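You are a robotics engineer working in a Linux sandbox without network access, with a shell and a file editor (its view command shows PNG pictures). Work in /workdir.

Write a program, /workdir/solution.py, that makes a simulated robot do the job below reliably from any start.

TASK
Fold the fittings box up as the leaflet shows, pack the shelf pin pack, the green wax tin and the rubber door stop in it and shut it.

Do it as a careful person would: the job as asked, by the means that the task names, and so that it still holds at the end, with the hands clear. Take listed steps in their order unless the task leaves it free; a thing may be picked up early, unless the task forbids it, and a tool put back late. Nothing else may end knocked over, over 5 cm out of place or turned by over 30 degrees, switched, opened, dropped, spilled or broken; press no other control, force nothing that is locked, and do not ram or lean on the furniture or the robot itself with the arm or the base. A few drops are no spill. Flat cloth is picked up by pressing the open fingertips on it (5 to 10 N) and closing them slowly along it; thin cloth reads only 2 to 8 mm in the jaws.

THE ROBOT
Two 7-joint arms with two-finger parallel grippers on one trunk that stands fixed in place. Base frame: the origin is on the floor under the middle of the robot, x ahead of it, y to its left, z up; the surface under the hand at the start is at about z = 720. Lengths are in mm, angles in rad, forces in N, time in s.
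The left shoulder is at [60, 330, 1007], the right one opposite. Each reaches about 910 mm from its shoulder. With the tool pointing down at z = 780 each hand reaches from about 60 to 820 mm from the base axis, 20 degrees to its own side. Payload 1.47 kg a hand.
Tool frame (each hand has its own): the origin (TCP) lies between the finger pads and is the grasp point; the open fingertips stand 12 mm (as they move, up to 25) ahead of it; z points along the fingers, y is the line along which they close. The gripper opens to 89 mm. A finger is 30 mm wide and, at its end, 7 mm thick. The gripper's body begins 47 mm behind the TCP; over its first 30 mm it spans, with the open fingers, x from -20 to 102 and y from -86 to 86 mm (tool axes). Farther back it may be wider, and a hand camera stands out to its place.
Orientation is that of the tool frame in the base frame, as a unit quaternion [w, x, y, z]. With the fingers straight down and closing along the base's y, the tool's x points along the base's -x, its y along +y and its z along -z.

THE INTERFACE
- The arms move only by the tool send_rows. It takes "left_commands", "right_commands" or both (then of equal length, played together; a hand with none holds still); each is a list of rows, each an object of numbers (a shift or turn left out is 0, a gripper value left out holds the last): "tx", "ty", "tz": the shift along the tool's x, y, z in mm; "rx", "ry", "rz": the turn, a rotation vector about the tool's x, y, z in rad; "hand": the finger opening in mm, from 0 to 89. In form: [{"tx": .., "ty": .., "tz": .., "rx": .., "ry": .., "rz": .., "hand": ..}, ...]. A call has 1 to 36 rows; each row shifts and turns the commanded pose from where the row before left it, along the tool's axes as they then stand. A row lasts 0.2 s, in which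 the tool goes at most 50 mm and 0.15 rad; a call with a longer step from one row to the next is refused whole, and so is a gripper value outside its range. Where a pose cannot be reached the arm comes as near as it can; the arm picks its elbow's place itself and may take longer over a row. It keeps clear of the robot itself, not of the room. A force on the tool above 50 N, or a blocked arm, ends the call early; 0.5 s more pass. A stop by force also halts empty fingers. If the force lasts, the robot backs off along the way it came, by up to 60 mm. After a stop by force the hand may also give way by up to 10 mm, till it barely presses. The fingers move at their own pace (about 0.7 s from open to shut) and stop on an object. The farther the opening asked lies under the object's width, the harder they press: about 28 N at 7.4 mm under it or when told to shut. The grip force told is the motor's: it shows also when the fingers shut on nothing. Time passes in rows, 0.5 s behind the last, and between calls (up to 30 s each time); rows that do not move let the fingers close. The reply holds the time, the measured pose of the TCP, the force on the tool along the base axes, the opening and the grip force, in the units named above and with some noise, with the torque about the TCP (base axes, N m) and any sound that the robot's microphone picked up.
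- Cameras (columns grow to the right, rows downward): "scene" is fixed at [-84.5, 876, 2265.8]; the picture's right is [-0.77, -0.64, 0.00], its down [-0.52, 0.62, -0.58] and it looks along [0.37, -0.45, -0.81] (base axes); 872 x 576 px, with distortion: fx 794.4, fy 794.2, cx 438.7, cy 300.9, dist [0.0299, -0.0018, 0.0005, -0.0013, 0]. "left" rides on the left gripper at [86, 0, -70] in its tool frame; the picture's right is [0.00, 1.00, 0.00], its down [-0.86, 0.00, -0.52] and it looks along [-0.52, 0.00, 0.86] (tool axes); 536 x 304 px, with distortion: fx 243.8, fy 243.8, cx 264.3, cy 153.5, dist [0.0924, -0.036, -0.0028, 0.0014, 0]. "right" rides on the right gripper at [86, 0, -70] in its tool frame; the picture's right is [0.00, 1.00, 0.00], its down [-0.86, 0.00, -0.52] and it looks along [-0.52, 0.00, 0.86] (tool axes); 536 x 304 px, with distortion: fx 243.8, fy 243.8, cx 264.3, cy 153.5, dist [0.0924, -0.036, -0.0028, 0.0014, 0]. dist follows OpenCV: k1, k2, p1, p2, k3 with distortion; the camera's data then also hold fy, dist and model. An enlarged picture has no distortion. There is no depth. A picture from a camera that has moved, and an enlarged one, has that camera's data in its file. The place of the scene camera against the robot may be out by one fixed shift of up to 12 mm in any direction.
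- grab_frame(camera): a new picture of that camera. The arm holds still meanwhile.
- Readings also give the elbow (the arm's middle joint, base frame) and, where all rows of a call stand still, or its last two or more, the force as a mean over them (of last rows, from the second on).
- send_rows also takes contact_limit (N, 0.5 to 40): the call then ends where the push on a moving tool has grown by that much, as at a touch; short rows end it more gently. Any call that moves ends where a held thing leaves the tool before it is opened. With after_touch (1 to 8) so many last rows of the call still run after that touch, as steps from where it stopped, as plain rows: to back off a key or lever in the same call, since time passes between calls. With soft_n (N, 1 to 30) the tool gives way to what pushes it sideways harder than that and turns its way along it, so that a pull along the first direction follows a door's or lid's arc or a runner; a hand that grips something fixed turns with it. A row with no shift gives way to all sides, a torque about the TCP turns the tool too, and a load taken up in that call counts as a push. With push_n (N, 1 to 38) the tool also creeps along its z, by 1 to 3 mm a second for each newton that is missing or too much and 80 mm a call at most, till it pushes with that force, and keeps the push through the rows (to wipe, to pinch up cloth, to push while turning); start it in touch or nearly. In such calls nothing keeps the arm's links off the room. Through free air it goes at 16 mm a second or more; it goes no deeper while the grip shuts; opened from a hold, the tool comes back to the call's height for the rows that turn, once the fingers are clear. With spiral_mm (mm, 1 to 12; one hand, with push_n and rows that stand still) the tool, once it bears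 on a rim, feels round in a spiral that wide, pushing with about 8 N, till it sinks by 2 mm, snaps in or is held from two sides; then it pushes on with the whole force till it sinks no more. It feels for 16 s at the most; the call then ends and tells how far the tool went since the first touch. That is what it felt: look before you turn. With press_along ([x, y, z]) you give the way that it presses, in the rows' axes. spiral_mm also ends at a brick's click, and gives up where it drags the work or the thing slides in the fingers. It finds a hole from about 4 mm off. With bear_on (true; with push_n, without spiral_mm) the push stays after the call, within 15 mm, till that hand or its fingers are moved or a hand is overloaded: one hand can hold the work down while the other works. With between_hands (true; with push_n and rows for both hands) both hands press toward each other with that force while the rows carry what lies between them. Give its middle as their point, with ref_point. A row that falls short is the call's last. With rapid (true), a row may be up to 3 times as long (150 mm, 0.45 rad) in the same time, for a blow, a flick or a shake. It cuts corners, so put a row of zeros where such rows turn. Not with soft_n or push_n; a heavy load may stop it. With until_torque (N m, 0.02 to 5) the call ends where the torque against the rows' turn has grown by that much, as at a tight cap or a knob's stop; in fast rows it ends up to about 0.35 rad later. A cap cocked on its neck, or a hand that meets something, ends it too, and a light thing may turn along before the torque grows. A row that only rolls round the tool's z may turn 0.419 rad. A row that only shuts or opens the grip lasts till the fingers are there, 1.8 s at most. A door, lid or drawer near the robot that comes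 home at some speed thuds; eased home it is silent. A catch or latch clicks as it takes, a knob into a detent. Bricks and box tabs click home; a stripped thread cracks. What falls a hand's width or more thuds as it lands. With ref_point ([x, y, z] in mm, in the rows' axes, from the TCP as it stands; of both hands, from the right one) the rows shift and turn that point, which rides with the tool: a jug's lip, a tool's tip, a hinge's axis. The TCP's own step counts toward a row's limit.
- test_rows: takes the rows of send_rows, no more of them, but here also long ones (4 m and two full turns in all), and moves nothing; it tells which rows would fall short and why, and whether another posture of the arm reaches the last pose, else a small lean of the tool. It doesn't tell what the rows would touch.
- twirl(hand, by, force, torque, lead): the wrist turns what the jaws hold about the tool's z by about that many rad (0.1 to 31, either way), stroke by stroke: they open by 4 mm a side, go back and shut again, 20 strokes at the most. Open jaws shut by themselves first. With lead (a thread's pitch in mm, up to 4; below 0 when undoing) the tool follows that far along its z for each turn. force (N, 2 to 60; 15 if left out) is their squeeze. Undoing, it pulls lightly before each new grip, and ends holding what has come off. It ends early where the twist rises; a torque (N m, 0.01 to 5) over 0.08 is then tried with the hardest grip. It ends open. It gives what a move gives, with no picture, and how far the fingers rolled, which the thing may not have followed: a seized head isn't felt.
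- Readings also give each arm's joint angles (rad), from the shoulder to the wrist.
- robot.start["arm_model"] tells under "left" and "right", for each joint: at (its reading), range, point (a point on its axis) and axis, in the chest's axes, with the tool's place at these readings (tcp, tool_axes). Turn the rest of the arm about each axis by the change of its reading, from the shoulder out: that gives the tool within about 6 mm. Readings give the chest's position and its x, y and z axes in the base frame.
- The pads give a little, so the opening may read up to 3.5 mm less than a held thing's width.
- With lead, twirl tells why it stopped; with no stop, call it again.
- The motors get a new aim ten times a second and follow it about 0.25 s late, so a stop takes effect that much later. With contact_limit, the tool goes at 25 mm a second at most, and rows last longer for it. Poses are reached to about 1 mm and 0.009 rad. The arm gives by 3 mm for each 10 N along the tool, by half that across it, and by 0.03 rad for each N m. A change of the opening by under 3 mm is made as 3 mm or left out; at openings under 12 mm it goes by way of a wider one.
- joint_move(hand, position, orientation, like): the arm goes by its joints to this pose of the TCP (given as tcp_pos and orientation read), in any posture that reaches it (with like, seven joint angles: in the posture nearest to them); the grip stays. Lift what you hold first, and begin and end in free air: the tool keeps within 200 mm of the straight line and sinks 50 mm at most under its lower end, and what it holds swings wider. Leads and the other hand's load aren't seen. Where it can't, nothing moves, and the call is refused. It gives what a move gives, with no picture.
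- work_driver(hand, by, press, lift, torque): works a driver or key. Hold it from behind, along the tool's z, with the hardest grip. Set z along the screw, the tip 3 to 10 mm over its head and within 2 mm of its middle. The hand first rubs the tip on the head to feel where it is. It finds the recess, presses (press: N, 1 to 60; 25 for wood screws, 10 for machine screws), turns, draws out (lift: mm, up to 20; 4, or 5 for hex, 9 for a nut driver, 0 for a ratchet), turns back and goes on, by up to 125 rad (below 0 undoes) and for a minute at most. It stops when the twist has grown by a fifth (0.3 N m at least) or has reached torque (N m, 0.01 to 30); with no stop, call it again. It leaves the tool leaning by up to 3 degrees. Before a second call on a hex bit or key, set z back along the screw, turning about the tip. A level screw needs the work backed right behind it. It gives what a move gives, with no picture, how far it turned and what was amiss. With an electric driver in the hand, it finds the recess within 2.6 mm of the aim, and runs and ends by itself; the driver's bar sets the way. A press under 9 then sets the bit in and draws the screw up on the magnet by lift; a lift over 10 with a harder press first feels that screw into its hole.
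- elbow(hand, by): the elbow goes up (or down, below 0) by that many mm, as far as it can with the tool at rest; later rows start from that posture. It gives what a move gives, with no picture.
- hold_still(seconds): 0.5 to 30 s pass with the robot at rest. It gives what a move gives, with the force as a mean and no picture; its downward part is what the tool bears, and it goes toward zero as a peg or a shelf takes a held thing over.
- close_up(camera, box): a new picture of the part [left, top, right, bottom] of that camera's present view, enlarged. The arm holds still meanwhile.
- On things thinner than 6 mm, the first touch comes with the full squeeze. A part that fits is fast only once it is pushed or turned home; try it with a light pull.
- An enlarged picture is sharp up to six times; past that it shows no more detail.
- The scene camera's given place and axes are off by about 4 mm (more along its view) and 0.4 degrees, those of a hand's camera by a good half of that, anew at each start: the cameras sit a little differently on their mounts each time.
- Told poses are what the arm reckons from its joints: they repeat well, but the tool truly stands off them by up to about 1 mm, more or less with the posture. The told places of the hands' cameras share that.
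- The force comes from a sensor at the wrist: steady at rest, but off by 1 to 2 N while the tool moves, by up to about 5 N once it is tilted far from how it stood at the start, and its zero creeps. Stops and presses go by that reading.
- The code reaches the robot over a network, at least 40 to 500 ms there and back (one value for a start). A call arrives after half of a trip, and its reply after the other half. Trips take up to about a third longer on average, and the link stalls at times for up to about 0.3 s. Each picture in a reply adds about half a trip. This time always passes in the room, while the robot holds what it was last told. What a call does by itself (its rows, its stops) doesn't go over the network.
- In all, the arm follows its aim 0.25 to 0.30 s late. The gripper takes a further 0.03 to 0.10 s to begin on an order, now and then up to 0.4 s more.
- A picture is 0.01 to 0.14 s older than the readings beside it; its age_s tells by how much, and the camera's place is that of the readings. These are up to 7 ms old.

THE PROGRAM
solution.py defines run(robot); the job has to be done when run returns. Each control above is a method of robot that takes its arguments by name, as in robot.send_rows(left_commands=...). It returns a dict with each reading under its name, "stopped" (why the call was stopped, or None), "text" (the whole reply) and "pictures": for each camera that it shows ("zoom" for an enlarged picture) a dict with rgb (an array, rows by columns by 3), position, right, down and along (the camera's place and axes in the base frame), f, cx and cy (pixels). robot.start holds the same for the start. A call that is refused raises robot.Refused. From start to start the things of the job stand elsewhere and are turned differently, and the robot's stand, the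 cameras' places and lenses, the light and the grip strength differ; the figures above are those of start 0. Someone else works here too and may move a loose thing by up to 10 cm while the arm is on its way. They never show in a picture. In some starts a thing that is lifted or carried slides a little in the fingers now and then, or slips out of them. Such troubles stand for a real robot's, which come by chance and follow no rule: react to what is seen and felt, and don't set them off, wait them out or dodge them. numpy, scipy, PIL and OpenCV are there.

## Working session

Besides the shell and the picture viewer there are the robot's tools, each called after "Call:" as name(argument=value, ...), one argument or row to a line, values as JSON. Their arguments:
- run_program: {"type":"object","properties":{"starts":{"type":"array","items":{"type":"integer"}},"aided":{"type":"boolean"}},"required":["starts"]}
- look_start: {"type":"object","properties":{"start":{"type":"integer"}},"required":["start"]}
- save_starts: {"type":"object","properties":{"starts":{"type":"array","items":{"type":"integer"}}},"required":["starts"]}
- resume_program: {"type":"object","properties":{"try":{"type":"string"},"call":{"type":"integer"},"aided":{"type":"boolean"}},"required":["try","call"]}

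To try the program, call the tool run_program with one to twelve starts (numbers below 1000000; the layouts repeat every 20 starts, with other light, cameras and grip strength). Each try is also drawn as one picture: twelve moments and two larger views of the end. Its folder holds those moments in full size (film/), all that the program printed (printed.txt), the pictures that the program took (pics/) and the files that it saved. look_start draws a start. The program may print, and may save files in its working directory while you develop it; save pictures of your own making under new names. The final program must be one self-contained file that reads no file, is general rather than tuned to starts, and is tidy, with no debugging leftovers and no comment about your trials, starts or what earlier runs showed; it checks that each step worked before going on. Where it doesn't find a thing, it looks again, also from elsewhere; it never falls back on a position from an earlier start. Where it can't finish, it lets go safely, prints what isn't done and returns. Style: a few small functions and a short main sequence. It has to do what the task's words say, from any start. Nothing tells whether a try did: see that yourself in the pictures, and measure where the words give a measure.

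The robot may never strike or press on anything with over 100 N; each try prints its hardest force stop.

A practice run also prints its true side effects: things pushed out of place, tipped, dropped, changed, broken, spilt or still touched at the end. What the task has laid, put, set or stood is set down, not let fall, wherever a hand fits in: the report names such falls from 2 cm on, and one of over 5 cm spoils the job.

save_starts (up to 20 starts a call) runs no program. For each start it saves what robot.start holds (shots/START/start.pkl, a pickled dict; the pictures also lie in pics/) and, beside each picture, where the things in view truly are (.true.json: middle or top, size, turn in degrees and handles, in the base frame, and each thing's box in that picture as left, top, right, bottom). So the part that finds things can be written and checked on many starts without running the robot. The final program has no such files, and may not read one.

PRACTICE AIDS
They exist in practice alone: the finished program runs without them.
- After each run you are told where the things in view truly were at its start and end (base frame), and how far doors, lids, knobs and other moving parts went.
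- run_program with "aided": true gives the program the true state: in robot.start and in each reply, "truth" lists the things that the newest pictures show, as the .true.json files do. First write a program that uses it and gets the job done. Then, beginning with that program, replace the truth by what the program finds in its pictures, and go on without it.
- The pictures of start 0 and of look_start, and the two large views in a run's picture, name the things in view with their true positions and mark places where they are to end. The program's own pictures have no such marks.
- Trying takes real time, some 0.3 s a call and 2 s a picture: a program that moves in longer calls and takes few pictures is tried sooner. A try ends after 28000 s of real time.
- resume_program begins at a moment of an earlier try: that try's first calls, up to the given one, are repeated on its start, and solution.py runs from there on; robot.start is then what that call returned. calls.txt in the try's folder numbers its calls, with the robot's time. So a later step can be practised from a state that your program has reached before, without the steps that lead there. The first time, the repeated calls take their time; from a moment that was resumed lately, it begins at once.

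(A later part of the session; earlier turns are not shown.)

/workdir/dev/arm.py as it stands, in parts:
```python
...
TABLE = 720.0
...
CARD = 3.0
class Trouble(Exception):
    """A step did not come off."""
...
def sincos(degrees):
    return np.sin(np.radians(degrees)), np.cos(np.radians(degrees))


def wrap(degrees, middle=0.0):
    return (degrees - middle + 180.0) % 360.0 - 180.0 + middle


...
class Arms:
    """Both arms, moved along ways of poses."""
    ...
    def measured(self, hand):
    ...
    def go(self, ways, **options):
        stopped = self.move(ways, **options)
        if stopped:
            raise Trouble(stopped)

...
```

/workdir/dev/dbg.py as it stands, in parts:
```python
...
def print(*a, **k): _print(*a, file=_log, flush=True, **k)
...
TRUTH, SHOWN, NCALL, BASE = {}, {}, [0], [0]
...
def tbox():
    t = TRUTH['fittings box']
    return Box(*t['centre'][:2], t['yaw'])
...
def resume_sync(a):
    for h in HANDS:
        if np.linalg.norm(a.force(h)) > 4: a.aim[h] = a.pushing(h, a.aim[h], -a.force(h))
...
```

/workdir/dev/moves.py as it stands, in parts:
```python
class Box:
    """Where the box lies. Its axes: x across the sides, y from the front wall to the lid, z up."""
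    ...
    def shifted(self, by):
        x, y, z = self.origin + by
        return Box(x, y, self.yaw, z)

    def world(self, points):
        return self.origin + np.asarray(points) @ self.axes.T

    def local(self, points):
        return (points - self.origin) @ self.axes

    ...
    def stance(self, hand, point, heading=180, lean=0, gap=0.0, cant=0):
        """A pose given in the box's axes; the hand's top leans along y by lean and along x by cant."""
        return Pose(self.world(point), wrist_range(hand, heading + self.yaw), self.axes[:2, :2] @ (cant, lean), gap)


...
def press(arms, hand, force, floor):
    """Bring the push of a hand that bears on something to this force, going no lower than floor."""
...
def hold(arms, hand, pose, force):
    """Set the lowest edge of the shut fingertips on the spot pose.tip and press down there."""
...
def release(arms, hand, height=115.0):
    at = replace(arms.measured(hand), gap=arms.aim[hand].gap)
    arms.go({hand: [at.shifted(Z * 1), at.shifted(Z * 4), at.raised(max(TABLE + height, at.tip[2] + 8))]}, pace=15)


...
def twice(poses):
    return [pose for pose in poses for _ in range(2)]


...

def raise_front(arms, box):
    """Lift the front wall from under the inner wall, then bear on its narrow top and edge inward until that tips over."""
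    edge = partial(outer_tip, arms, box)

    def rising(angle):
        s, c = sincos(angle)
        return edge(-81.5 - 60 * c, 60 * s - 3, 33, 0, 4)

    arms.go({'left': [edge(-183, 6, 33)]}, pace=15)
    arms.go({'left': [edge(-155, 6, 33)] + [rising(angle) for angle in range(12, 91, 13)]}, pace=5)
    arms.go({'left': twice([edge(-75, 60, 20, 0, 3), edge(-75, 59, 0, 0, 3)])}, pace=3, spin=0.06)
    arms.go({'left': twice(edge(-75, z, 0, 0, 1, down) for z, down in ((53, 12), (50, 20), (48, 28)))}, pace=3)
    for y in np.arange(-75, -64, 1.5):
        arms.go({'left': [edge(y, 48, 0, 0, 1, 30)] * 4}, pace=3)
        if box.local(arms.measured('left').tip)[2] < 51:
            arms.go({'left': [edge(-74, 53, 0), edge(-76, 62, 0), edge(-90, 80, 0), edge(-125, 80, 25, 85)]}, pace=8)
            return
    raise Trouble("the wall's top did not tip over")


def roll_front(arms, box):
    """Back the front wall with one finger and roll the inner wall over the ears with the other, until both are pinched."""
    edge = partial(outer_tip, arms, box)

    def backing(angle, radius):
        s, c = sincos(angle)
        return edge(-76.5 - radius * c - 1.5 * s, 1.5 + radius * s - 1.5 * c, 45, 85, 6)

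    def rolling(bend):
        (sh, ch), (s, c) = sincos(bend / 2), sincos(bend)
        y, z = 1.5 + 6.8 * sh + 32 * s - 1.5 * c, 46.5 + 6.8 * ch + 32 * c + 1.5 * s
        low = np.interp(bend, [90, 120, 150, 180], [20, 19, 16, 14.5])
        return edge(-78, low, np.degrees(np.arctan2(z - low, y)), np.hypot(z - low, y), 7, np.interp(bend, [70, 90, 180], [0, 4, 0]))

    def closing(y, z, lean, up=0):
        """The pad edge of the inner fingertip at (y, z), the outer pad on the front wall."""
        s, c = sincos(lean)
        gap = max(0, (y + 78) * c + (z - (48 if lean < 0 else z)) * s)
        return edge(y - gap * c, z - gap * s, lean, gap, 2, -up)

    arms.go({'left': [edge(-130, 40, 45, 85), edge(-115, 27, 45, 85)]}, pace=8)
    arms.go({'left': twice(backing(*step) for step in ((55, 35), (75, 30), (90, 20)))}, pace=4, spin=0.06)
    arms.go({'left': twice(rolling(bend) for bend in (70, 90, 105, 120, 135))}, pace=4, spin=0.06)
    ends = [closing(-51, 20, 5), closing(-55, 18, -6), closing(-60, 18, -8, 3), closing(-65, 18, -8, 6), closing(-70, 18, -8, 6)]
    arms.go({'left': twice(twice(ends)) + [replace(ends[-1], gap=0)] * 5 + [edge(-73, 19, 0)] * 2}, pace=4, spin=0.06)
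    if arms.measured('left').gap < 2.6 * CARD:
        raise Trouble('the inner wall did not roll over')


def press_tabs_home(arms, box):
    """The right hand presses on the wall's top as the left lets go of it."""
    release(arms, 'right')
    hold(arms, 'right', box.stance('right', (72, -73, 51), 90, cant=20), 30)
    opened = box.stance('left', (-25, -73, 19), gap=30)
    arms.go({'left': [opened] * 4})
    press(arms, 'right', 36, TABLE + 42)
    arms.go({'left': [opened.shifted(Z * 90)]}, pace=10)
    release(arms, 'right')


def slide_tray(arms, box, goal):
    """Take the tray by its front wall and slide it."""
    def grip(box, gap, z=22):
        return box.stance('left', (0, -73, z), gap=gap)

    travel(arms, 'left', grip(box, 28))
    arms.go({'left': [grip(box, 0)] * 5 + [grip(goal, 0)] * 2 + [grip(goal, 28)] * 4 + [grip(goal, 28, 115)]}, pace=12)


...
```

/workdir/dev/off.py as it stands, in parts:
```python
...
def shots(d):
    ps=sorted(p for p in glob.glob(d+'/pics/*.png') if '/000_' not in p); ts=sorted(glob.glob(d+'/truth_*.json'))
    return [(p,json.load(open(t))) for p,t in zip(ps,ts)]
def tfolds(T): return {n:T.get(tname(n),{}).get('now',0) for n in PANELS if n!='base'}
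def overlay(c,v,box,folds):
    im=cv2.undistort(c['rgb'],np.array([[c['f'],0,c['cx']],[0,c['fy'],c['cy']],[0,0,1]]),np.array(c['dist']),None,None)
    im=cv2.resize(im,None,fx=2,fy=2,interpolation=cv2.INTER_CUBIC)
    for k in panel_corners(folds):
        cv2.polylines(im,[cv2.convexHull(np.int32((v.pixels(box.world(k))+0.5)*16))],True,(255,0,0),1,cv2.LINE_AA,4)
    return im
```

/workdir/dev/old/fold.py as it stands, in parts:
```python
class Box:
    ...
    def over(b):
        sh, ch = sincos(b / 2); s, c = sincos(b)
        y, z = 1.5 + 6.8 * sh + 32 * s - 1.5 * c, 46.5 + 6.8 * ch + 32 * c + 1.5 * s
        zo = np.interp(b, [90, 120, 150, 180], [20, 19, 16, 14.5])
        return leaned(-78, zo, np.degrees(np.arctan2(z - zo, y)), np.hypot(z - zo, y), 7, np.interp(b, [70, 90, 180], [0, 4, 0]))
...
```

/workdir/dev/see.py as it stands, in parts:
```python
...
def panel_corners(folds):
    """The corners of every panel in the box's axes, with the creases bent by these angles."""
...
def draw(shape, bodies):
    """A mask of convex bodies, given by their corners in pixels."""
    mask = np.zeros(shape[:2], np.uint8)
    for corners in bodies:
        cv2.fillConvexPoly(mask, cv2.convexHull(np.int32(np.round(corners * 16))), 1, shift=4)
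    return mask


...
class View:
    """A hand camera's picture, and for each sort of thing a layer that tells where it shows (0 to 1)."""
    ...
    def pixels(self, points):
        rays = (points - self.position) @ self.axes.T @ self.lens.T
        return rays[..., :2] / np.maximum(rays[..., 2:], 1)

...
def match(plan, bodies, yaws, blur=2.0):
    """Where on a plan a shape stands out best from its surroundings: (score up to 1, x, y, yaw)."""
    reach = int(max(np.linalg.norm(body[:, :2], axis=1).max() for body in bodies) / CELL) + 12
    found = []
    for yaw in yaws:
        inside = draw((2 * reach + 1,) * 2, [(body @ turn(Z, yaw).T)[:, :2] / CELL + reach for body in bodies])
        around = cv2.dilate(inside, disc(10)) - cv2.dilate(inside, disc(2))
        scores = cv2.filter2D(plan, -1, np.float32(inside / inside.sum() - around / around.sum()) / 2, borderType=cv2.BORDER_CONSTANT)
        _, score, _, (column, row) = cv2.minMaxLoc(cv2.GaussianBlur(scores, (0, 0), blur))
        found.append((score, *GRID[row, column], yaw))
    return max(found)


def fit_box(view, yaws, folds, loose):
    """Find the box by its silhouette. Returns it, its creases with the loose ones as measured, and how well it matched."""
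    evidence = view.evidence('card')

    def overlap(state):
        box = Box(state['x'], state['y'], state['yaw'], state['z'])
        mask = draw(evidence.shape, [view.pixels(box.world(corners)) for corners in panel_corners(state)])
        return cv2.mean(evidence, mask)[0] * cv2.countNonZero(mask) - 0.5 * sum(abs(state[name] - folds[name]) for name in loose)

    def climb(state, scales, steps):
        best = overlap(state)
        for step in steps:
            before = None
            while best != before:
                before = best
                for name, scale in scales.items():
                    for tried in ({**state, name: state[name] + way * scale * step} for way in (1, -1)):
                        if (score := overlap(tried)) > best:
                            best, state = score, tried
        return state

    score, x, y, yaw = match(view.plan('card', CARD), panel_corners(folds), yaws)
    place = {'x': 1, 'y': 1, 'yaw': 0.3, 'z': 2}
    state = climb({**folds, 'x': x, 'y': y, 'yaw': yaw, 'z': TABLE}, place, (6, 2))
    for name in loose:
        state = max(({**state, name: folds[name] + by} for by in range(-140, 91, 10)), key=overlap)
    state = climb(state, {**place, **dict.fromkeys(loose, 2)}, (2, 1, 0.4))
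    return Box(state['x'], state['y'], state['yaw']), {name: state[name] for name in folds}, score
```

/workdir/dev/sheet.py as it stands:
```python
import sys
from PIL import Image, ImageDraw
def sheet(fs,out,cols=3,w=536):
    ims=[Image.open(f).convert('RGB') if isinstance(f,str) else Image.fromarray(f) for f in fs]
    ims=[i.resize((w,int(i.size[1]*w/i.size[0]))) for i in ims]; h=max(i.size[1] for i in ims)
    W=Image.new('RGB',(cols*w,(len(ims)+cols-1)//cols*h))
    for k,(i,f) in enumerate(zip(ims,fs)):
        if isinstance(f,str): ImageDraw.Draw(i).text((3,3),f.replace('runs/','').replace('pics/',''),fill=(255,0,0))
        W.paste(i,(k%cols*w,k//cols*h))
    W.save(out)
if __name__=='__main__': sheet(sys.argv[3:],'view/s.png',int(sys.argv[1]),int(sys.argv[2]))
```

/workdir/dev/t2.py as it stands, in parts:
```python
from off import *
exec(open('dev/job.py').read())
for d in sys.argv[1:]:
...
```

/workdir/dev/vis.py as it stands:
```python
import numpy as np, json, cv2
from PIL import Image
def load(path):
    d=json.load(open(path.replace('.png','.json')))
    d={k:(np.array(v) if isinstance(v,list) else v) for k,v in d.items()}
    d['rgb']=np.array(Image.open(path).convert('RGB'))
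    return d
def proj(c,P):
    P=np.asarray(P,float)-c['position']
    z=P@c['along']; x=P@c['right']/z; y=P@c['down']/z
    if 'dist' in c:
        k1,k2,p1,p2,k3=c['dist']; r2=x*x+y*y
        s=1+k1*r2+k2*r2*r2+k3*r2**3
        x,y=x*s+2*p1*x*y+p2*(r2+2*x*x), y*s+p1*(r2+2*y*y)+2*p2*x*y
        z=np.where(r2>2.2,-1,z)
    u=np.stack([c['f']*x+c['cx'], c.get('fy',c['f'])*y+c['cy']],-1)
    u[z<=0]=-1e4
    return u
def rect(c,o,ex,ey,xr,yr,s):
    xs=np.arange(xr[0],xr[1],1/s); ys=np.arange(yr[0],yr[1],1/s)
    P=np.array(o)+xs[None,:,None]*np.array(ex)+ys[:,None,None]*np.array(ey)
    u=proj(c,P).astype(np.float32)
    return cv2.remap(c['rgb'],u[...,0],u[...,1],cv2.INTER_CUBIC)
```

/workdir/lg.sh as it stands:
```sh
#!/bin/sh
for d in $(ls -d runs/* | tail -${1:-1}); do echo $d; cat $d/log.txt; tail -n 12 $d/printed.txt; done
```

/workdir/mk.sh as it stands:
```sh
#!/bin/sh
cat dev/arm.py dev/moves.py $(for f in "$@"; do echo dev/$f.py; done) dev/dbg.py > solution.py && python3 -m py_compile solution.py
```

```bash
cd /workdir && python3 - <<'EOF'
m=open('dev/moves.py').read()
old=m[m.index("def press_tabs_home"):m.index("def slide_tray")]
new='''def press_tabs_home(arms, box):
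    """The right hand presses on the wall's top as the left lets go of it, until the tabs click into their slots."""
    clicks, opened = arms.clicks, box.stance('left', (-25, -73, 19), gap=30)
    release(arms, 'right')
    hold(arms, 'right', box.stance('right', (72, -73, 51), 90, cant=20), 15)
    for _ in range(4):
        press(arms, 'right', 34, TABLE + 42)
        arms.go({'left': [opened] * 4})
        press(arms, 'right', 36, TABLE + 42)
        if arms.clicks > clicks:
            break
        press(arms, 'right', 20, TABLE + 42)
        arms.go({'left': [replace(opened, gap=0)] * 5})
    arms.go({'left': [opened] * 3 + [opened.shifted(Z * 90)]}, pace=10)
    release(arms, 'right')


'''
m=m.replace(old,new)
m=m.replace("if arms.measured('left').gap < 2.6 * CARD:","if not 2.6 * CARD < arms.measured('left').gap < 6 * CARD:")
open('dev/moves.py','w').write(m)
EOF
cat > dev/e.py <<'EOF'


def run(robot):
    arms = Arms(robot); resume_sync(arms); BASE[0] = 245
    arms.aim['right'] = replace(arms.aim['right'], gap=0); arms.aim['left'] = replace(arms.aim['left'], gap=0)
    box = tbox()
    edge = partial(outer_tip, arms, box)
    for y, z, down in ((-73, 56, 5), (-60, 56, 8), (-45, 56, 8), (-50, 55, 8), (-50, 46, 12), (-50, 36, 12), (-50, 26, 10)):
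        arms.go({'left': twice([edge(y, z, 0, 0, 0, down)])}, pace=3)
    for p in [edge(-52, 42, 0), edge(-72, 56, 0), edge(-90, 80, 0), edge(-125, 80, 25, 85)]:
        arms.go({'left': [p]}, pace=8)
    roll_front(arms, box)
    press_tabs_home(arms, box)
EOF
./mk.sh e
```

```text
(no output)
```

Call:
resume_program(
  try="068_start2",
  call=245,
  aided=true,
)

```text
start 2: the program ran to its end; ended at 625 s after 29 calls; force stops 0; side effects: none; picture: runs/072_start2/film.png
truly, at the start (base frame, mm): fittings box middle [546.0, -156.0, 722.0], turned -138.0 degrees; shelf pin pack middle [526.0, 167.0, 733.0], turned -94.0 degrees; fittings box inside top [547.0, -157.0, 723.0], turned -138.0 degrees; green wax tin middle [596.0, 117.0, 732.0], turned 168.0 degrees; rubber door stop middle [706.0, 105.0, 735.0], turned 51.0 degrees; fittings box right side middle [454.0, -239.0, 722.0], turned to -0.0 degrees (shut 90.0, open 0.0); fittings box right back ear middle [520.0, -312.0, 722.0], turned to 0.0 degrees (shut 90.0, open 0.0); fittings box right front ear middle [386.0, -163.0, 722.0], turned to -0.0 degrees (shut 90.0, open 0.0); fittings box back wall middle [612.0, -230.0, 722.0], turned to -0.1 degrees (shut 90.0, open 0.0); watch cushion middle [433.0, 320.0, 737.0], turned -90.0 degrees; fittings box front wall middle [480.0, -82.0, 722.0], turned to -0.0 degrees (shut 90.0, open 0.0); fittings box wall top middle [463.0, -63.0, 722.0], turned to 0.0 degrees (shut 90.0, open 0.0); watch cushion middle [513.0, 320.0, 737.0], turned -90.0 degrees; fittings box right lid wing middle [592.0, -378.0, 721.0], turned to 0.0 degrees (shut 90.0, open 0.0); fittings box inner wall middle [446.0, -44.0, 722.0], turned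 to 0.0 degrees (shut 90.0, open 0.0); fittings box lid middle [675.0, -300.0, 721.0], turned to 0.1 degrees (shut 90.0, open 0.0)
truly, at the end (base frame, mm): fittings box middle [545.0, -174.0, 722.0], turned -176.0 degrees; fittings box inside top [545.0, -175.0, 723.0], turned -176.0 degrees; green wax tin middle [596.0, 117.0, 732.0], turned 168.0 degrees; rubber door stop middle [706.0, 105.0, 735.0], turned 51.0 degrees; fittings box wall top middle [539.0, -100.0, 766.0], turned to 91.4 degrees (shut 90.0, open 0.0); fittings box inner wall middle [540.0, -104.0, 744.0], turned to 87.7 degrees (shut 90.0, open 0.0); fittings box front wall middle [539.0, -97.0, 744.0], turned to 89.4 degrees (shut 90.0, open 0.0); fittings box right front ear middle [467.0, -106.0, 744.0], turned to 89.6 degrees (shut 90.0, open 0.0); fittings box left front ear middle [612.0, -95.0, 744.0], turned to 89.6 degrees (shut 90.0, open 0.0); fittings box right side middle [444.0, -181.0, 744.0], turned to 90.9 degrees (shut 90.0, open 0.0); fittings box left side middle [645.0, -166.0, 744.0], turned to 90.8 degrees (shut 90.0, open 0.0); fittings box right back ear middle [474.0, -252.0, 744.0], turned to 89.2 degrees (shut 90.0, open 0.0); fittings box left back ear middle [625.0, -242.0, 744.0], turned to 88.3 degrees (shut 90.0, open 0.0); fittings box back wall middle [552.0, -273.0, 722.0], turned to -0.0 degrees (shut 90.0, open 0.0); fittings box lid middle [559.0, -366.0, 721.0], turned to 0.0 degrees (shut 90.0, open 0.0); fittings box right lid wing middle [445.0, -377.0, 722.0], turned to 0.1 degrees (shut 90.0, open 0.0)
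truly, parts that move: fittings box right side turns from 90 (shut) to 0 (open) degrees: -0 at the start, -0 to 91.2 on the way, 90.9 at the end; fittings box right back ear turns from 90 (shut) to 0 (open) degrees: 0 at the start, 0 to 89.2 on the way, 89.2 at the end; fittings box right front ear turns from 90 (shut) to 0 (open) degrees: -0 at the start, -0 to 102.9 on the way, 89.6 at the end; fittings box back wall turns from 90 (shut) to 0 (open) degrees: -0.1 at the start, -0.1 to 0 on the way, -0 at the end; fittings box front wall turns from 90 (shut) to 0 (open) degrees: -0 at the start, -0 to 91.1 on the way, 89.4 at the end; fittings box wall top turns from 90 (shut) to 0 (open) degrees: 0 at the start, 0 to 98.4 on the way, 91.4 at the end; fittings box right lid wing turns from 90 (shut) to 0 (open) degrees: 0 at the start, 0 to 0.1 on the way, 0.1 at the end; fittings box inner wall turns from 90 (shut) to 0 (open) degrees: 0 at the start, 0 to 109.9 on the way, 87.7 at the end
```

```bash
cd /workdir && ./lg.sh | grep -v "travel:\|stand_by" | cut -c1-170
```

```text
runs/072_start2
[246]  L(-24,-75,51.9) F(2,-1,5) R(-0,45,3.6) F(1,2,31)  front_wall=90 inner_wall=2 Lback_ear=88 Lfront_ear=90 Lside=91 Rback_ear=89 Rfront_ear=90 Rside=91 wall_top=54 bo
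[247]  L(-26,-65,50.7) F(1,-5,6) R(-0,45,3.6) F(1,2,31)  inner_wall=4 Lfront_ear=103 Rfront_ear=103 wall_top=74 
[248]  L(-25,-49,48.9) F(0,-2,4) R(-0,45,3.6) F(1,2,31)  inner_wall=7 Lfront_ear=102 Rfront_ear=102 wall_top=81 
[249]  L(-25,-52,49.1) F(-1,1,5) R(-0,45,3.6) F(1,2,32)  front_wall=87 Lfront_ear=90 Rfront_ear=90 wall_top=84 
[250]  L(-25,-52,41.4) F(-0,0,10) R(-0,45,3.6) F(1,2,31)  inner_wall=11 wall_top=98 
[251]  L(-25,-51,33.9) F(-0,2,12) R(-0,45,3.6) F(1,2,31)  front_wall=88 inner_wall=31 
[252]  L(-24,-48,26.9) F(0,5,13) R(-0,45,3.6) F(1,1,31)  inner_wall=45 
[253]  L(-24,-52,40.5) F(1,3,3) R(-0,45,3.6) F(1,1,31)  front_wall=84 inner_wall=30 Rfront_ear=89 wall_top=88 
[254]  L(-26,-73,53.8) F(0,1,2) R(-0,45,3.6) F(1,1,31)  front_wall=59 inner_wall=27 Lfront_ear=89 wall_top=78 
[255]  L(-25,-91,77.0) F(1,1,0) R(-0,45,3.6) F(1,1,31)  front_wall=52 inner_wall=20 wall_top=56 
[256]  L(-25,-86,96.1) F(1,0,-0) w85.1 R(-0,45,3.6) F(2,2,32)   
[257] roll_front:461 L(-26,-87,54.5) F(1,-1,-1) w85.1 R(-0,45,3.6) F(1,1,31)   
[258] roll_front:462 L(-25,-48,49.7) F(1,-5,2) w86.1 R(-0,45,3.6) F(1,1,31)  front_wall=84 
[259] roll_front:463 L(-24,-61,20.7) F(0,-3,3) w33.9 R(-0,45,3.6) F(1,1,31)  front_wall=90 inner_wall=33 Lfront_ear=90 Rfront_ear=90 wall_top=97 
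[260] roll_front:465 L(-25,-73,19.3) F(3,0,7) w9.6 R(-0,46,3.6) F(0,1,31)  inner_wall=110 wall_top=70 
[261] release:289<press_tabs_home:473 L(-24,-74,19.4) F(2,1,7) w9.6 R(1,45,113.8) F(-0,-1,1)   
[265] hold:282<press_tabs_home:474 L(-25,-73,19.3) F(2,1,6) w9.6 R(73,-72,59.2) F(0,-1,1)   
[266] hold:283<press_tabs_home:474 L(-25,-73,19.3) F(2,1,6) w9.6 R(73,-71,50.1) F(1,2,9)  wall_top=72 
[267] press:275<hold:284 L(-25,-73,19.1) F(2,2,6) w9.6 R(73,-71,49.9) F(-0,0,12)  inner_wall=107 wall_top=73 
[268] press:275<hold:284 L(-25,-73,18.3) F(1,3,5) w9.6 R(73,-71,49.2) F(1,1,17)  inner_wall=103 wall_top=78 
[269] press:275<hold:284 L(-25,-73,18.1) F(1,3,5) w9.6 R(73,-71,49.1) F(1,1,15)  inner_wall=102 wall_top=79 
[270] press:275<press_tabs_home:476 L(-25,-73,17.7) F(0,3,3) w9.6 R(73,-71,48.4) F(0,-1,30)  inner_wall=97 wall_top=84 
   >> heard: click, click
[271] press:275<press_tabs_home:476 L(-25,-73,17.6) F(0,4,3) w9.6 R(73,-71,48.3) F(1,1,35)  inner_wall=95 wall_top=85 
[272] press_tabs_home:477 L(-25,-75,16.1) F(1,1,0) w29.6 R(73,-71,47.9) F(1,1,34)  inner_wall=88 wall_top=91 
[273] press_tabs_home:483 L(-26,-72,104.9) F(1,1,0) w29.6 R(73,-71,47.9) F(0,0,34)   
[274] release:289<press_tabs_home:484 R(72,-72,115.3) F(-0,0,0)  front_wall=89 
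```

```bash
cd /workdir && python3 - <<'EOF'
m=open('dev/moves.py').read()
old=m[m.index("def raise_front"):m.index("def roll_front")]
new='''def raise_front(arms, box):
    """Lift the front wall from under the inner wall, then bear on its narrow top and edge inward until that tips over."""
    edge = partial(outer_tip, arms, box)

    def rising(angle):
        s, c = sincos(angle)
        return edge(-81.5 - 60 * c, 60 * s - 3, 33, 0, 4)

    arms.go({'left': [edge(-183, 6, 33)]}, pace=15)
    arms.go({'left': [edge(-155, 6, 33)] + [rising(angle) for angle in range(12, 91, 13)]}, pace=5)
    arms.go({'left': twice([edge(-75, 60, 20, 0, 3), edge(-75, 59, 0, 0, 3)])}, pace=3, spin=0.06)
    arms.go({'left': twice(edge(-75, z, 0, 0, 1, down) for z, down in ((53, 12), (50, 20), (48, 28)))}, pace=3)
    for y in np.arange(-75, -64, 1.5):
        arms.go({'left': [edge(y, 48, 0, 0, 1, 30)] * 4}, pace=3)
        if box.local(arms.measured('left').tip)[2] < 51:
            return
    raise Trouble("the wall's top did not tip over")


def crease_inner_wall(arms, box):
    """Slide lightly from the wall's top onto the inner wall and bend that down, so that it stays bent."""
    edge = partial(outer_tip, arms, box)
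    way = (-73, 56, 5), (-60, 56, 8), (-45, 56, 8), (-50, 55, 8), (-50, 46, 12), (-50, 36, 12), (-50, 26, 10)
    arms.go({'left': twice(edge(y, z, 0, 0, 0, down) for y, z, down in way)}, pace=3)
    arms.go({'left': [edge(-52, 42, 0), edge(-72, 56, 0), edge(-90, 80, 0), edge(-125, 80, 25, 85)]}, pace=8)


'''
m=m.replace(old,new)
open('dev/moves.py','w').write(m)
j=open('dev/job.py').read()
j=j.replace("            raise_front(arms, box)\n","            raise_front(arms, box)\n            crease_inner_wall(arms, box)\n")
open('dev/job.py','w').write(j)
EOF
cat > dev/e.py <<'EOF'


def run(robot):
    arms = Arms(robot); resume_sync(arms); BASE[0] = 221
    arms.aim['right'] = replace(arms.aim['right'], gap=0); arms.aim['left'] = replace(arms.aim['left'], gap=0)
    box = tbox()
    raise_front(arms, box)
    crease_inner_wall(arms, box)
    roll_front(arms, box)
    press_tabs_home(arms, box)
EOF
./mk.sh e
```

```text
(no output)
```

Call:
resume_program(
  try="063_start7",
  call=221,
  aided=true,
)

```text
start 7: the program ran to its end; ended at 583 s after 25 calls; force stops 0; side effects: none; picture: runs/073_start7/film.png
truly, at the start (base frame, mm): fittings box middle [529.0, -193.0, 721.0], turned -154.0 degrees; shelf pin pack middle [536.0, 47.0, 733.0], turned -108.0 degrees; fittings box inside top [530.0, -195.0, 723.0], turned -154.0 degrees; green wax tin middle [590.0, 141.0, 732.0], turned -83.0 degrees; rubber door stop middle [423.0, -34.0, 735.0], turned 11.0 degrees; watch cushion middle [593.0, 220.0, 737.0], turned -90.0 degrees; ring pad middle [673.0, 220.0, 735.0], turned -90.0 degrees; short divider middle [565.0, 290.0, 753.0], turned 0.0 degrees; short divider middle [565.0, 320.0, 753.0], turned 0.0 degrees; watch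 cushion middle [513.0, 220.0, 737.0], turned -90.0 degrees; short divider middle [565.0, 350.0, 753.0], turned 0.0 degrees; fittings box right back ear middle [461.0, -336.0, 721.0], turned to 0.0 degrees (shut 90.0, open 0.0); fittings box right side middle [418.0, -248.0, 721.0], turned to 0.0 degrees (shut 90.0, open 0.0); long divider middle [565.0, 380.0, 753.0], turned 0.0 degrees; fittings box right lid wing middle [513.0, -420.0, 721.0], turned to 0.0 degrees (shut 90.0, open 0.0); fittings box back wall middle [573.0, -283.0, 721.0], turned to -0.0 degrees (shut 90.0, open 0.0)
truly, at the end (base frame, mm): fittings box middle [541.0, -183.0, 722.0], turned -177.0 degrees; shelf pin pack middle [453.0, 134.0, 733.0], turned -90.0 degrees; fittings box inside top [541.0, -185.0, 723.0], turned -177.0 degrees; green wax tin middle [590.0, 141.0, 732.0], turned -83.0 degrees; rubber door stop middle [671.0, 129.0, 735.0], turned -8.0 degrees; fittings box wall top middle [538.0, -110.0, 766.0], turned to 91.6 degrees (shut 90.0, open 0.0); fittings box inner wall middle [538.0, -114.0, 744.0], turned to 87.5 degrees (shut 90.0, open 0.0); fittings box front wall middle [537.0, -107.0, 744.0], turned to 89.4 degrees (shut 90.0, open 0.0); fittings box left front ear middle [610.0, -106.0, 744.0], turned to 89.6 degrees (shut 90.0, open 0.0); fittings box right side middle [440.0, -189.0, 744.0], turned to 91.3 degrees (shut 90.0, open 0.0); fittings box left side middle [642.0, -178.0, 744.0], turned to 90.8 degrees (shut 90.0, open 0.0); fittings box left back ear middle [621.0, -253.0, 744.0], turned to 89.6 degrees (shut 90.0, open 0.0); fittings box back wall middle [546.0, -282.0, 722.0], turned to -0.0 degrees (shut 90.0, open 0.0); box leaflet middle [840.0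, -105.0, 846.0], turned -84.0 degrees; fittings box lid middle [551.0, -376.0, 722.0], turned to 0.0 degrees (shut 90.0, open 0.0); fittings box right lid wing middle [438.0, -385.0, 722.0], turned to 0.1 degrees (shut 90.0, open 0.0)
truly, parts that move: fittings box right back ear turns from 90 (shut) to 0 (open) degrees: 0 at the start, -78.9 to 168.5 on the way, 89.8 at the end; fittings box right side turns from 90 (shut) to 0 (open) degrees: 0 at the start, 0 to 161.2 on the way, 91.3 at the end; fittings box right lid wing turns from 90 (shut) to 0 (open) degrees: 0 at the start, 0 to 0.1 on the way, 0.1 at the end; fittings box back wall turns from 90 (shut) to 0 (open) degrees: -0 at the start, -0.3 to 0.1 on the way, -0 at the end; fittings box inner wall turns from 90 (shut) to 0 (open) degrees: 0 at the start, 0 to 110.8 on the way, 87.5 at the end; fittings box lid turns from 90 (shut) to 0 (open) degrees: -0 at the start, -0 to 0.1 on the way, 0 at the end; fittings box lid flap turns from 90 (shut) to 0 (open) degrees: 0 at the start, 0 to 0 on the way, 0 at the end; fittings box right front ear turns from 90 (shut) to 0 (open) degrees: 0 at the start, -78.9 to 168 on the way, 89.6 at the end
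```

```bash
cd /workdir && ./lg.sh | grep -v "travel:\|stand_by" | cut -c1-170
```

```text
runs/073_start7
[222] raise_front:429 L(-25,-183,6.1) F(0,-0,0) R(-2,43,3.6) F(-0,2,31)  inner_wall=31 Lback_ear=90 Lfront_ear=90 Lside=91 Rback_ear=90 Rfront_ear=89 Rside=91 wall_top=3 
[223] raise_front:430 L(-25,-80,58.5) F(1,-3,2) R(-2,43,3.6) F(-0,2,31)  front_wall=85 inner_wall=37 wall_top=7 
[224] raise_front:431 L(-25,-74,61.4) F(1,-2,2) R(-2,43,3.6) F(-0,2,31)  front_wall=90 inner_wall=39 Rfront_ear=90 
[225] raise_front:432 L(-25,-70,53.8) F(1,2,30) R(-1,43,3.7) F(-1,2,30)  front_wall=89 inner_wall=67 wall_top=25 
[226] raise_front:434 L(-25,-73,47.9) F(0,-1,26) R(-1,43,3.7) F(-1,2,30)  front_wall=80 inner_wall=40 Rfront_ear=89 wall_top=80 
[227] crease_inner_wall:444 L(-23,-49,31.3) F(1,2,8) R(-2,43,3.6) F(-1,2,31)  front_wall=86 inner_wall=60 wall_top=78 
[228] crease_inner_wall:444 L(-23,-48,25.0) F(0,3,7) R(-2,43,3.6) F(-0,2,31)  front_wall=88 inner_wall=62 wall_top=87 
[229] crease_inner_wall:445 L(-26,-87,97.9) F(0,-0,0) w84.8 R(-2,43,3.6) F(-0,2,31)  front_wall=51 inner_wall=35 Lfront_ear=89 wall_top=46 
[230] roll_front:468 L(-25,-85,57.1) F(0,-0,1) w84.8 R(-2,43,3.6) F(-1,2,31)   
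[231] roll_front:469 L(-26,-47,54.3) F(0,-5,3) w86.0 R(-2,43,3.6) F(-1,2,31)  front_wall=90 Lfront_ear=90 Rfront_ear=90 
[232] roll_front:470 L(-26,-61,25.3) F(0,-6,5) w34.8 R(-1,43,3.6) F(-1,2,31)  inner_wall=50 wall_top=76 
[233] roll_front:472 L(-25,-73,22.1) F(4,-3,4) w9.2 R(-2,43,3.6) F(-1,2,31)  inner_wall=111 wall_top=69 
[234] release:289<press_tabs_home:480 L(-25,-74,22.1) F(2,-1,4) w9.2 R(-0,42,113.9) F(-1,0,0)  box=(541,-183,722,183,0) 
[238] hold:282<press_tabs_home:481 L(-25,-73,22.0) F(2,-1,4) w9.2 R(74,-74,59.3) F(-0,-0,0)   
[239] hold:283<press_tabs_home:481 L(-25,-73,21.9) F(1,-0,4) w9.2 R(75,-74,50.2) F(1,-0,9)  inner_wall=110 
[240] press:275<hold:284 L(-25,-73,21.9) F(1,0,4) w9.2 R(75,-74,50.1) F(1,-0,14)   
[241] press:275<press_tabs_home:483 L(-25,-73,21.0) F(-2,2,2) w9.6 R(75,-74,48.8) F(4,0,31)  front_wall=90 inner_wall=100 wall_top=80 
   >> heard: click, click
[242] press:275<press_tabs_home:483 L(-25,-74,21.0) F(-2,2,2) w9.6 R(75,-74,48.8) F(2,1,34)   
[243] press_tabs_home:484 L(-23,-74,18.5) F(1,-0,-0) w29.5 R(75,-73,48.1) F(-0,1,31)  inner_wall=89 wall_top=90 
[244] press:275<press_tabs_home:485 R(75,-73,48.0) F(0,1,35)  inner_wall=88 wall_top=91 
[245] press_tabs_home:490 L(-23,-73,108.0) F(0,-0,-1) w29.5 R(75,-73,48.0) F(1,1,36)   
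[246] release:289<press_tabs_home:491 R(75,-73,116.2) F(-0,0,0)   
```

```bash
cd /workdir && ls runs/068_start8/pics | tail -6 && python3 dev/sheet.py 2 640 $(ls runs/068_start8/pics/*right.png | tail -2) $(ls runs/068_start7/pics/*right.png | tail -2) && grep -v "travel:\|stand_by" runs/068_start8/log.txt | sed -n '/^\[38[2-9]\]/,$p' | cut -c1-200; grep -v "travel:\|stand_by" runs/068_start7/log.txt | sed -n '/^\[46[5-9]\]/,$p' | cut -c1-200
```

```text
433_right.json
433_right.png
471_right.json
471_right.png
474_right.json
474_right.png
[386] hold:280<shut:1018 L(-36,-73,58.3) F(0,0,-0)   
[387] hold:281<shut:1018 L(-36,-72,49.5) F(-0,-0,10)   
[388] press:273<hold:282 L(-36,-71,49.2) F(1,-1,24)   
[389] press:273<hold:282 L(-36,-71,49.1) F(1,-1,28)   
[392] crease_back_wall:496<shut:1019 L(-36,-71,49.0) F(1,-1,28) R(98,177,18.0) F(-0,-0,-1) w40.3   
[393] crease_back_wall:497<shut:1019 L(-36,-71,49.0) F(1,-1,28) R(98,176,18.0) F(-2,1,0) w3.2  Rlid_wing=90 
[394] crease_back_wall:498<shut:1019 L(-37,-71,49.1) F(0,-1,28) R(97,60,102.6) F(-2,2,-0) w2.9  front_wall=90 lid=1 Rback_ear=90 Rlid_wing=89 
[395] crease_back_wall:499<shut:1019 L(-37,-71,49.0) F(0,-0,28) R(97,133,258.6) F(0,0,1) w40.0  back_wall=33 Rback_ear=89 
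[398] shut_lid:530<shut:1020 L(-37,-71,49.0) F(1,-1,28) R(-1,262,56.8) F(-0,-0,0)   
[399] shut_lid:531<shut:1020 L(-37,-71,49.0) F(1,-1,28) R(-1,235,45.1) F(-0,-0,-0)   
[400] shut_lid:532<shut:1020 L(-37,-71,49.0) F(1,-1,28) R(1,81,166.4) F(0,1,0)  back_wall=85 lid=7 
[401] shut_lid:533<shut:1020 L(-37,-71,49.0) F(1,-1,28) R(1,70,85.1) F(-0,1,2) w85.6  back_wall=91 lid=29 Rback_ear=90 
[402] release:287<shut_lid:534 L(-36,-70,59.6) F(0,-0,-0)  front_wall=89 
[403] shut_lid:535<shut:1020 L(4,-131,80.0) F(-0,-0,-0)   
[404] shut_lid:536<shut:1020 R(0,47,57.5) F(1,1,2) w82.9  lid=65 box=(534,-15,721,180,0) pack=(570,-15,736,90,0) tin=(487,11,735,192,0) stop=(488,-46,738,191,0) 
[405] shut_lid:537<shut:1020 L(3,-90,113.1) F(0,-0,-0)   
[406] shut_lid:538<shut:1020 L(3,-57,78.2) F(-0,-7,-1) R(-0,46,57.1) F(2,6,2) w80.3  back_wall=84 lid=73 lid_flap=108 Rback_ear=89 box=(534,-18,721,180,0) pack=(570,-18,736,90,0) tin=(487,7,735,192,0)
[407] shut_lid:539<shut:1020 L(2,-65,58.7) F(-1,-5,-2) R(0,42,52.6) F(2,5,5) w80.8  back_wall=86 lid=80 lid_flap=102 
[408] shut_lid:541<shut:1020 L(2,-98,64.4) F(0,-0,0) R(0,42,52.7) F(-0,1,4) w79.5  back_wall=87 lid_flap=92 
[409] shut_lid:542<shut:1020 R(1,42,45.2) F(0,-0,2) w79.2  lid=90 lid_flap=89 tin=(487,9,735,192,0) stop=(488,-48,738,192,0) 
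[410] shut_lid:543<shut:1020 R(1,45,125.0) F(0,0,1) w85.1   
[414] shut:1022   
[417] look:716<shut:1023 grab_frame  
[420] look:716<shut:1024 grab_frame  
[467] shut_lid:530<shut:1020 L(-40,-75,47.8) F(0,-2,27) R(-1,262,57.0) F(0,0,1)   
[468] shut_lid:531<shut:1020 L(-40,-75,47.8) F(0,-2,27) R(-1,235,45.9) F(0,0,0)  back_wall=34 
[469] shut_lid:532<shut:1020 L(-40,-76,47.8) F(-0,-2,27) R(-0,79,166.2) F(0,0,-1)  back_wall=86 lid=6 
[470] shut_lid:533<shut:1020 L(-40,-76,47.8) F(0,-2,27) R(-0,68,83.9) F(-1,1,2) w85.2  back_wall=91 lid=31 
[471] release:287<shut_lid:534 L(-41,-76,59.9) F(-0,0,-0)   
[472] shut_lid:535<shut:1020 L(0,-132,80.1) F(-0,0,0)  tin=(492,1,735,274,0) 
[473] shut_lid:536<shut:1020 R(1,45,56.6) F(-0,0,2) w82.3  lid=67 box=(532,-16,721,181,0) pack=(576,-16,736,271,0) tin=(491,6,735,274,0) stop=(491,-47,738,354,0) 
[474] shut_lid:537<shut:1020 L(-2,-92,112.8) F(-0,0,0)   
[475] shut_lid:538<shut:1020 L(-0,-59,78.6) F(-1,-6,1) R(0,44,57.2) F(1,6,2) w83.2  back_wall=85 lid=74 lid_flap=104 Rback_ear=89 box=(533,-20,721,181,0) pack=(577,-20,736,271,0) tin=(491,3,735,275,0)
[476] shut_lid:539<shut:1020 L(-1,-66,59.3) F(-1,-5,-1) R(-0,41,52.2) F(1,4,3) w82.3  back_wall=86 lid=81 lid_flap=96 
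[477] shut_lid:541<shut:1020 L(-1,-90,63.0) F(-0,0,0)  front_wall=89 lid_flap=91 box=(532,-17,721,181,0) pack=(577,-17,736,271,0) tin=(491,6,735,275,0) stop=(492,-48,738,354,0) STOP stopped in row 7 (
[478] shut_lid:541<shut:1020 R(0,42,51.4) F(-1,1,2) w81.1   
[479] shut_lid:541<shut:1020 L(-1,-95,63.3) F(0,0,0)   
[480] shut_lid:541<shut:1020 L(-1,-99,63.2) F(-0,0,0)  lid=82 
[481] shut_lid:542<shut:1020 R(2,42,44.3) F(1,-0,1) w78.5  back_wall=87 lid=91 lid_flap=88 
[482] shut_lid:543<shut:1020 R(1,45,123.7) F(0,-0,-1) w84.5   
[486] shut:1022   
[489] look:716<shut:1023 grab_frame  
[492] look:716<shut:1024 grab_frame  
```

View /workdir/view/s.png

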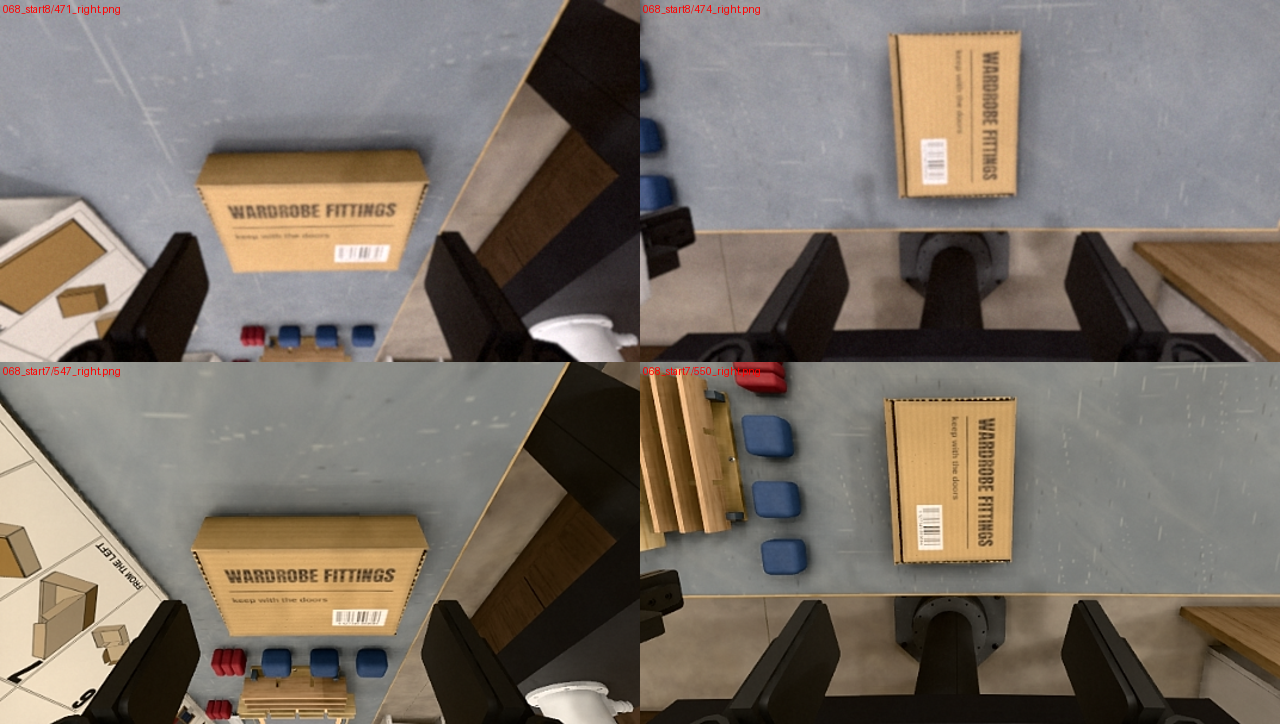

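```bash
cd /workdir && python3 - <<'EOF'
s=open('dev/see.py').read()
old=s[s.index("def fit_box"):]
new='''def fit_box(view, box, folds, loose=()):
    """Fit the box's silhouette to a view. Returns the box, and its creases with the loose ones as measured."""
    evidence = view.evidence('card')

    def overlap(state):
        box = Box(state['x'], state['y'], state['yaw'], state['z'])
        mask = draw(evidence.shape, [view.pixels(box.world(corners)) for corners in panel_corners(state)])
        return cv2.mean(evidence, mask)[0] * cv2.countNonZero(mask) - 0.5 * sum(abs(state[name] - folds[name]) for name in loose)

    def climb(state, scales, steps):
        best = overlap(state)
        for step in steps:
            before = None
            while best != before:
                before = best
                for name, scale in scales.items():
                    for tried in ({**state, name: state[name] + way * scale * step} for way in (1, -1)):
                        if (score := overlap(tried)) > best:
                            best, state = score, tried
        return state

    place = {'x': 1, 'y': 1, 'yaw': 0.3, 'z': 2}
    state = climb({**folds, 'x': box.origin[0], 'y': box.origin[1], 'yaw': box.yaw, 'z': TABLE}, place, (6, 2))
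    for name in loose:
        state = max(({**state, name: folds[name] + by} for by in range(-140, 91, 10)), key=overlap)
    state = climb(state, {**place, **dict.fromkeys(loose, 2)}, (2, 1, 0.4))
    return Box(state['x'], state['y'], state['yaw']), {name: state[name] for name in folds}
'''
s=s.replace(old,new)
s=s.replace('''"""Where on a plan a shape stands out best from its surroundings: (score up to 1, x, y, yaw)."""''','''"""How well (up to 1) a shape stands out from its surroundings on a plan, and where, as a Box."""''')
s=s.replace("    return max(found)\n","    score, *place = max(found)\n    return score, Box(*place)\n")
open('dev/see.py','w').write(s)
EOF
cat dev/off.py; sed -n 1,12p dev/t1.py
```

```text
"""offline helpers"""
import sys,glob,json,re,time; sys.path.insert(0,'dev')
src=''.join(open(f'dev/{f}.py').read() for f in ('arm','moves','see'))
exec(src)
from vis import load
from sheet import sheet
np.set_printoptions(precision=1,suppress=True,linewidth=200)
NM={'near':'right','far':'left'}
def tname(n):
    n=n.replace('near','right').replace('far','left').replace('wing','lid wing').replace('flap','lid flap'); return 'fittings box '+n
def shots(d):
    ps=sorted(p for p in glob.glob(d+'/pics/*.png') if '/000_' not in p); ts=sorted(glob.glob(d+'/truth_*.json'))
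    return [(p,json.load(open(t))) for p,t in zip(ps,ts)]
def tfolds(T): return {n:T.get(tname(n),{}).get('now',0) for n in PANELS if n!='base'}
def overlay(c,v,box,folds):
    im=cv2.undistort(c['rgb'],np.array([[c['f'],0,c['cx']],[0,c['fy'],c['cy']],[0,0,1]]),np.array(c['dist']),None,None)
    im=cv2.resize(im,None,fx=2,fy=2,interpolation=cv2.INTER_CUBIC)
    for k in panel_corners(folds):
        cv2.polylines(im,[cv2.convexHull(np.int32((v.pixels(box.world(k))+0.5)*16))],True,(255,0,0),1,cv2.LINE_AA,4)
    return im
from off import *
ims=[]
for d in ('runs/059_start16','runs/059_start8'):
  for p,T in shots(d):
    if 'right' not in p: continue
    c=load(p); t0=time.time(); v=View(c); tf=tfolds(T); folds={n:(90 if a>45 else -45 if a<-20 else 0) for n,a in tf.items()}
    loose=[n for n in folds if ('side' in n or 'ear' in n) and folds['front wall']==0]
    box,f,s=fit_box(v,range(120,241,6),folds,loose); t=T['fittings box']
    print(p[5:],f'{s:.2f} err',box.origin[:2]-t['centre'][:2],f"{wrap(box.yaw-t['yaw']):.1f}",{n:(round(f[n]),round(tf[n])) for n in loose if abs(tf[n])>3 or abs(f[n])>3},f'{time.time()-t0:.1f}s')
    ims.append(overlay(c,v,box,f))
sheet([ims[i] for i in (0,3,4,5)],'view/s.png',2,800)
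```

```bash
cd /workdir && cat > dev/t4.py <<'EOF'
from off import *
ims=[]
for d in sys.argv[1:]:
  for p,T in shots(d)[-2:]:
    c=load(p); t0=time.time(); v=View(c); tf=tfolds(T); t=T['fittings box']
    folds={n:90 for n in tf}
    box,f=fit_box(v,Box(*(np.array(t['centre'][:2])+[4,-4]),t['yaw']+1),folds,['back wall','lid'])
    print(p[5:],'err',box.origin[:2]-t['centre'][:2],f"{wrap(box.yaw-t['yaw']):.1f}",{n:(round(f[n],1),round(tf[n],1)) for n in ['back wall','lid']},f'{time.time()-t0:.1f}s')
    ims.append(overlay(c,v,box,f))
sheet(ims[:4],'view/s.png',2,800)
EOF
python3 dev/t4.py runs/068_start8 runs/068_start7
```

```text
068_start8/pics/471_right.png err [-3. -2.] 0.4 {'back wall': (116, 86.9), 'lid': (90, 89.9)} 0.3s
068_start8/pics/474_right.png err [-0.4  0.6] 0.1 {'back wall': (84.8, 86.9), 'lid': (90, 89.9)} 0.3s
068_start7/pics/547_right.png err [4.4 1. ] -0.6 {'back wall': (87.2, 87.0), 'lid': (90, 91.0)} 0.2s
068_start7/pics/550_right.png err [0.4 6.6] -0.3 {'back wall': (84, 87.0), 'lid': (90, 91.0)} 0.3s
```

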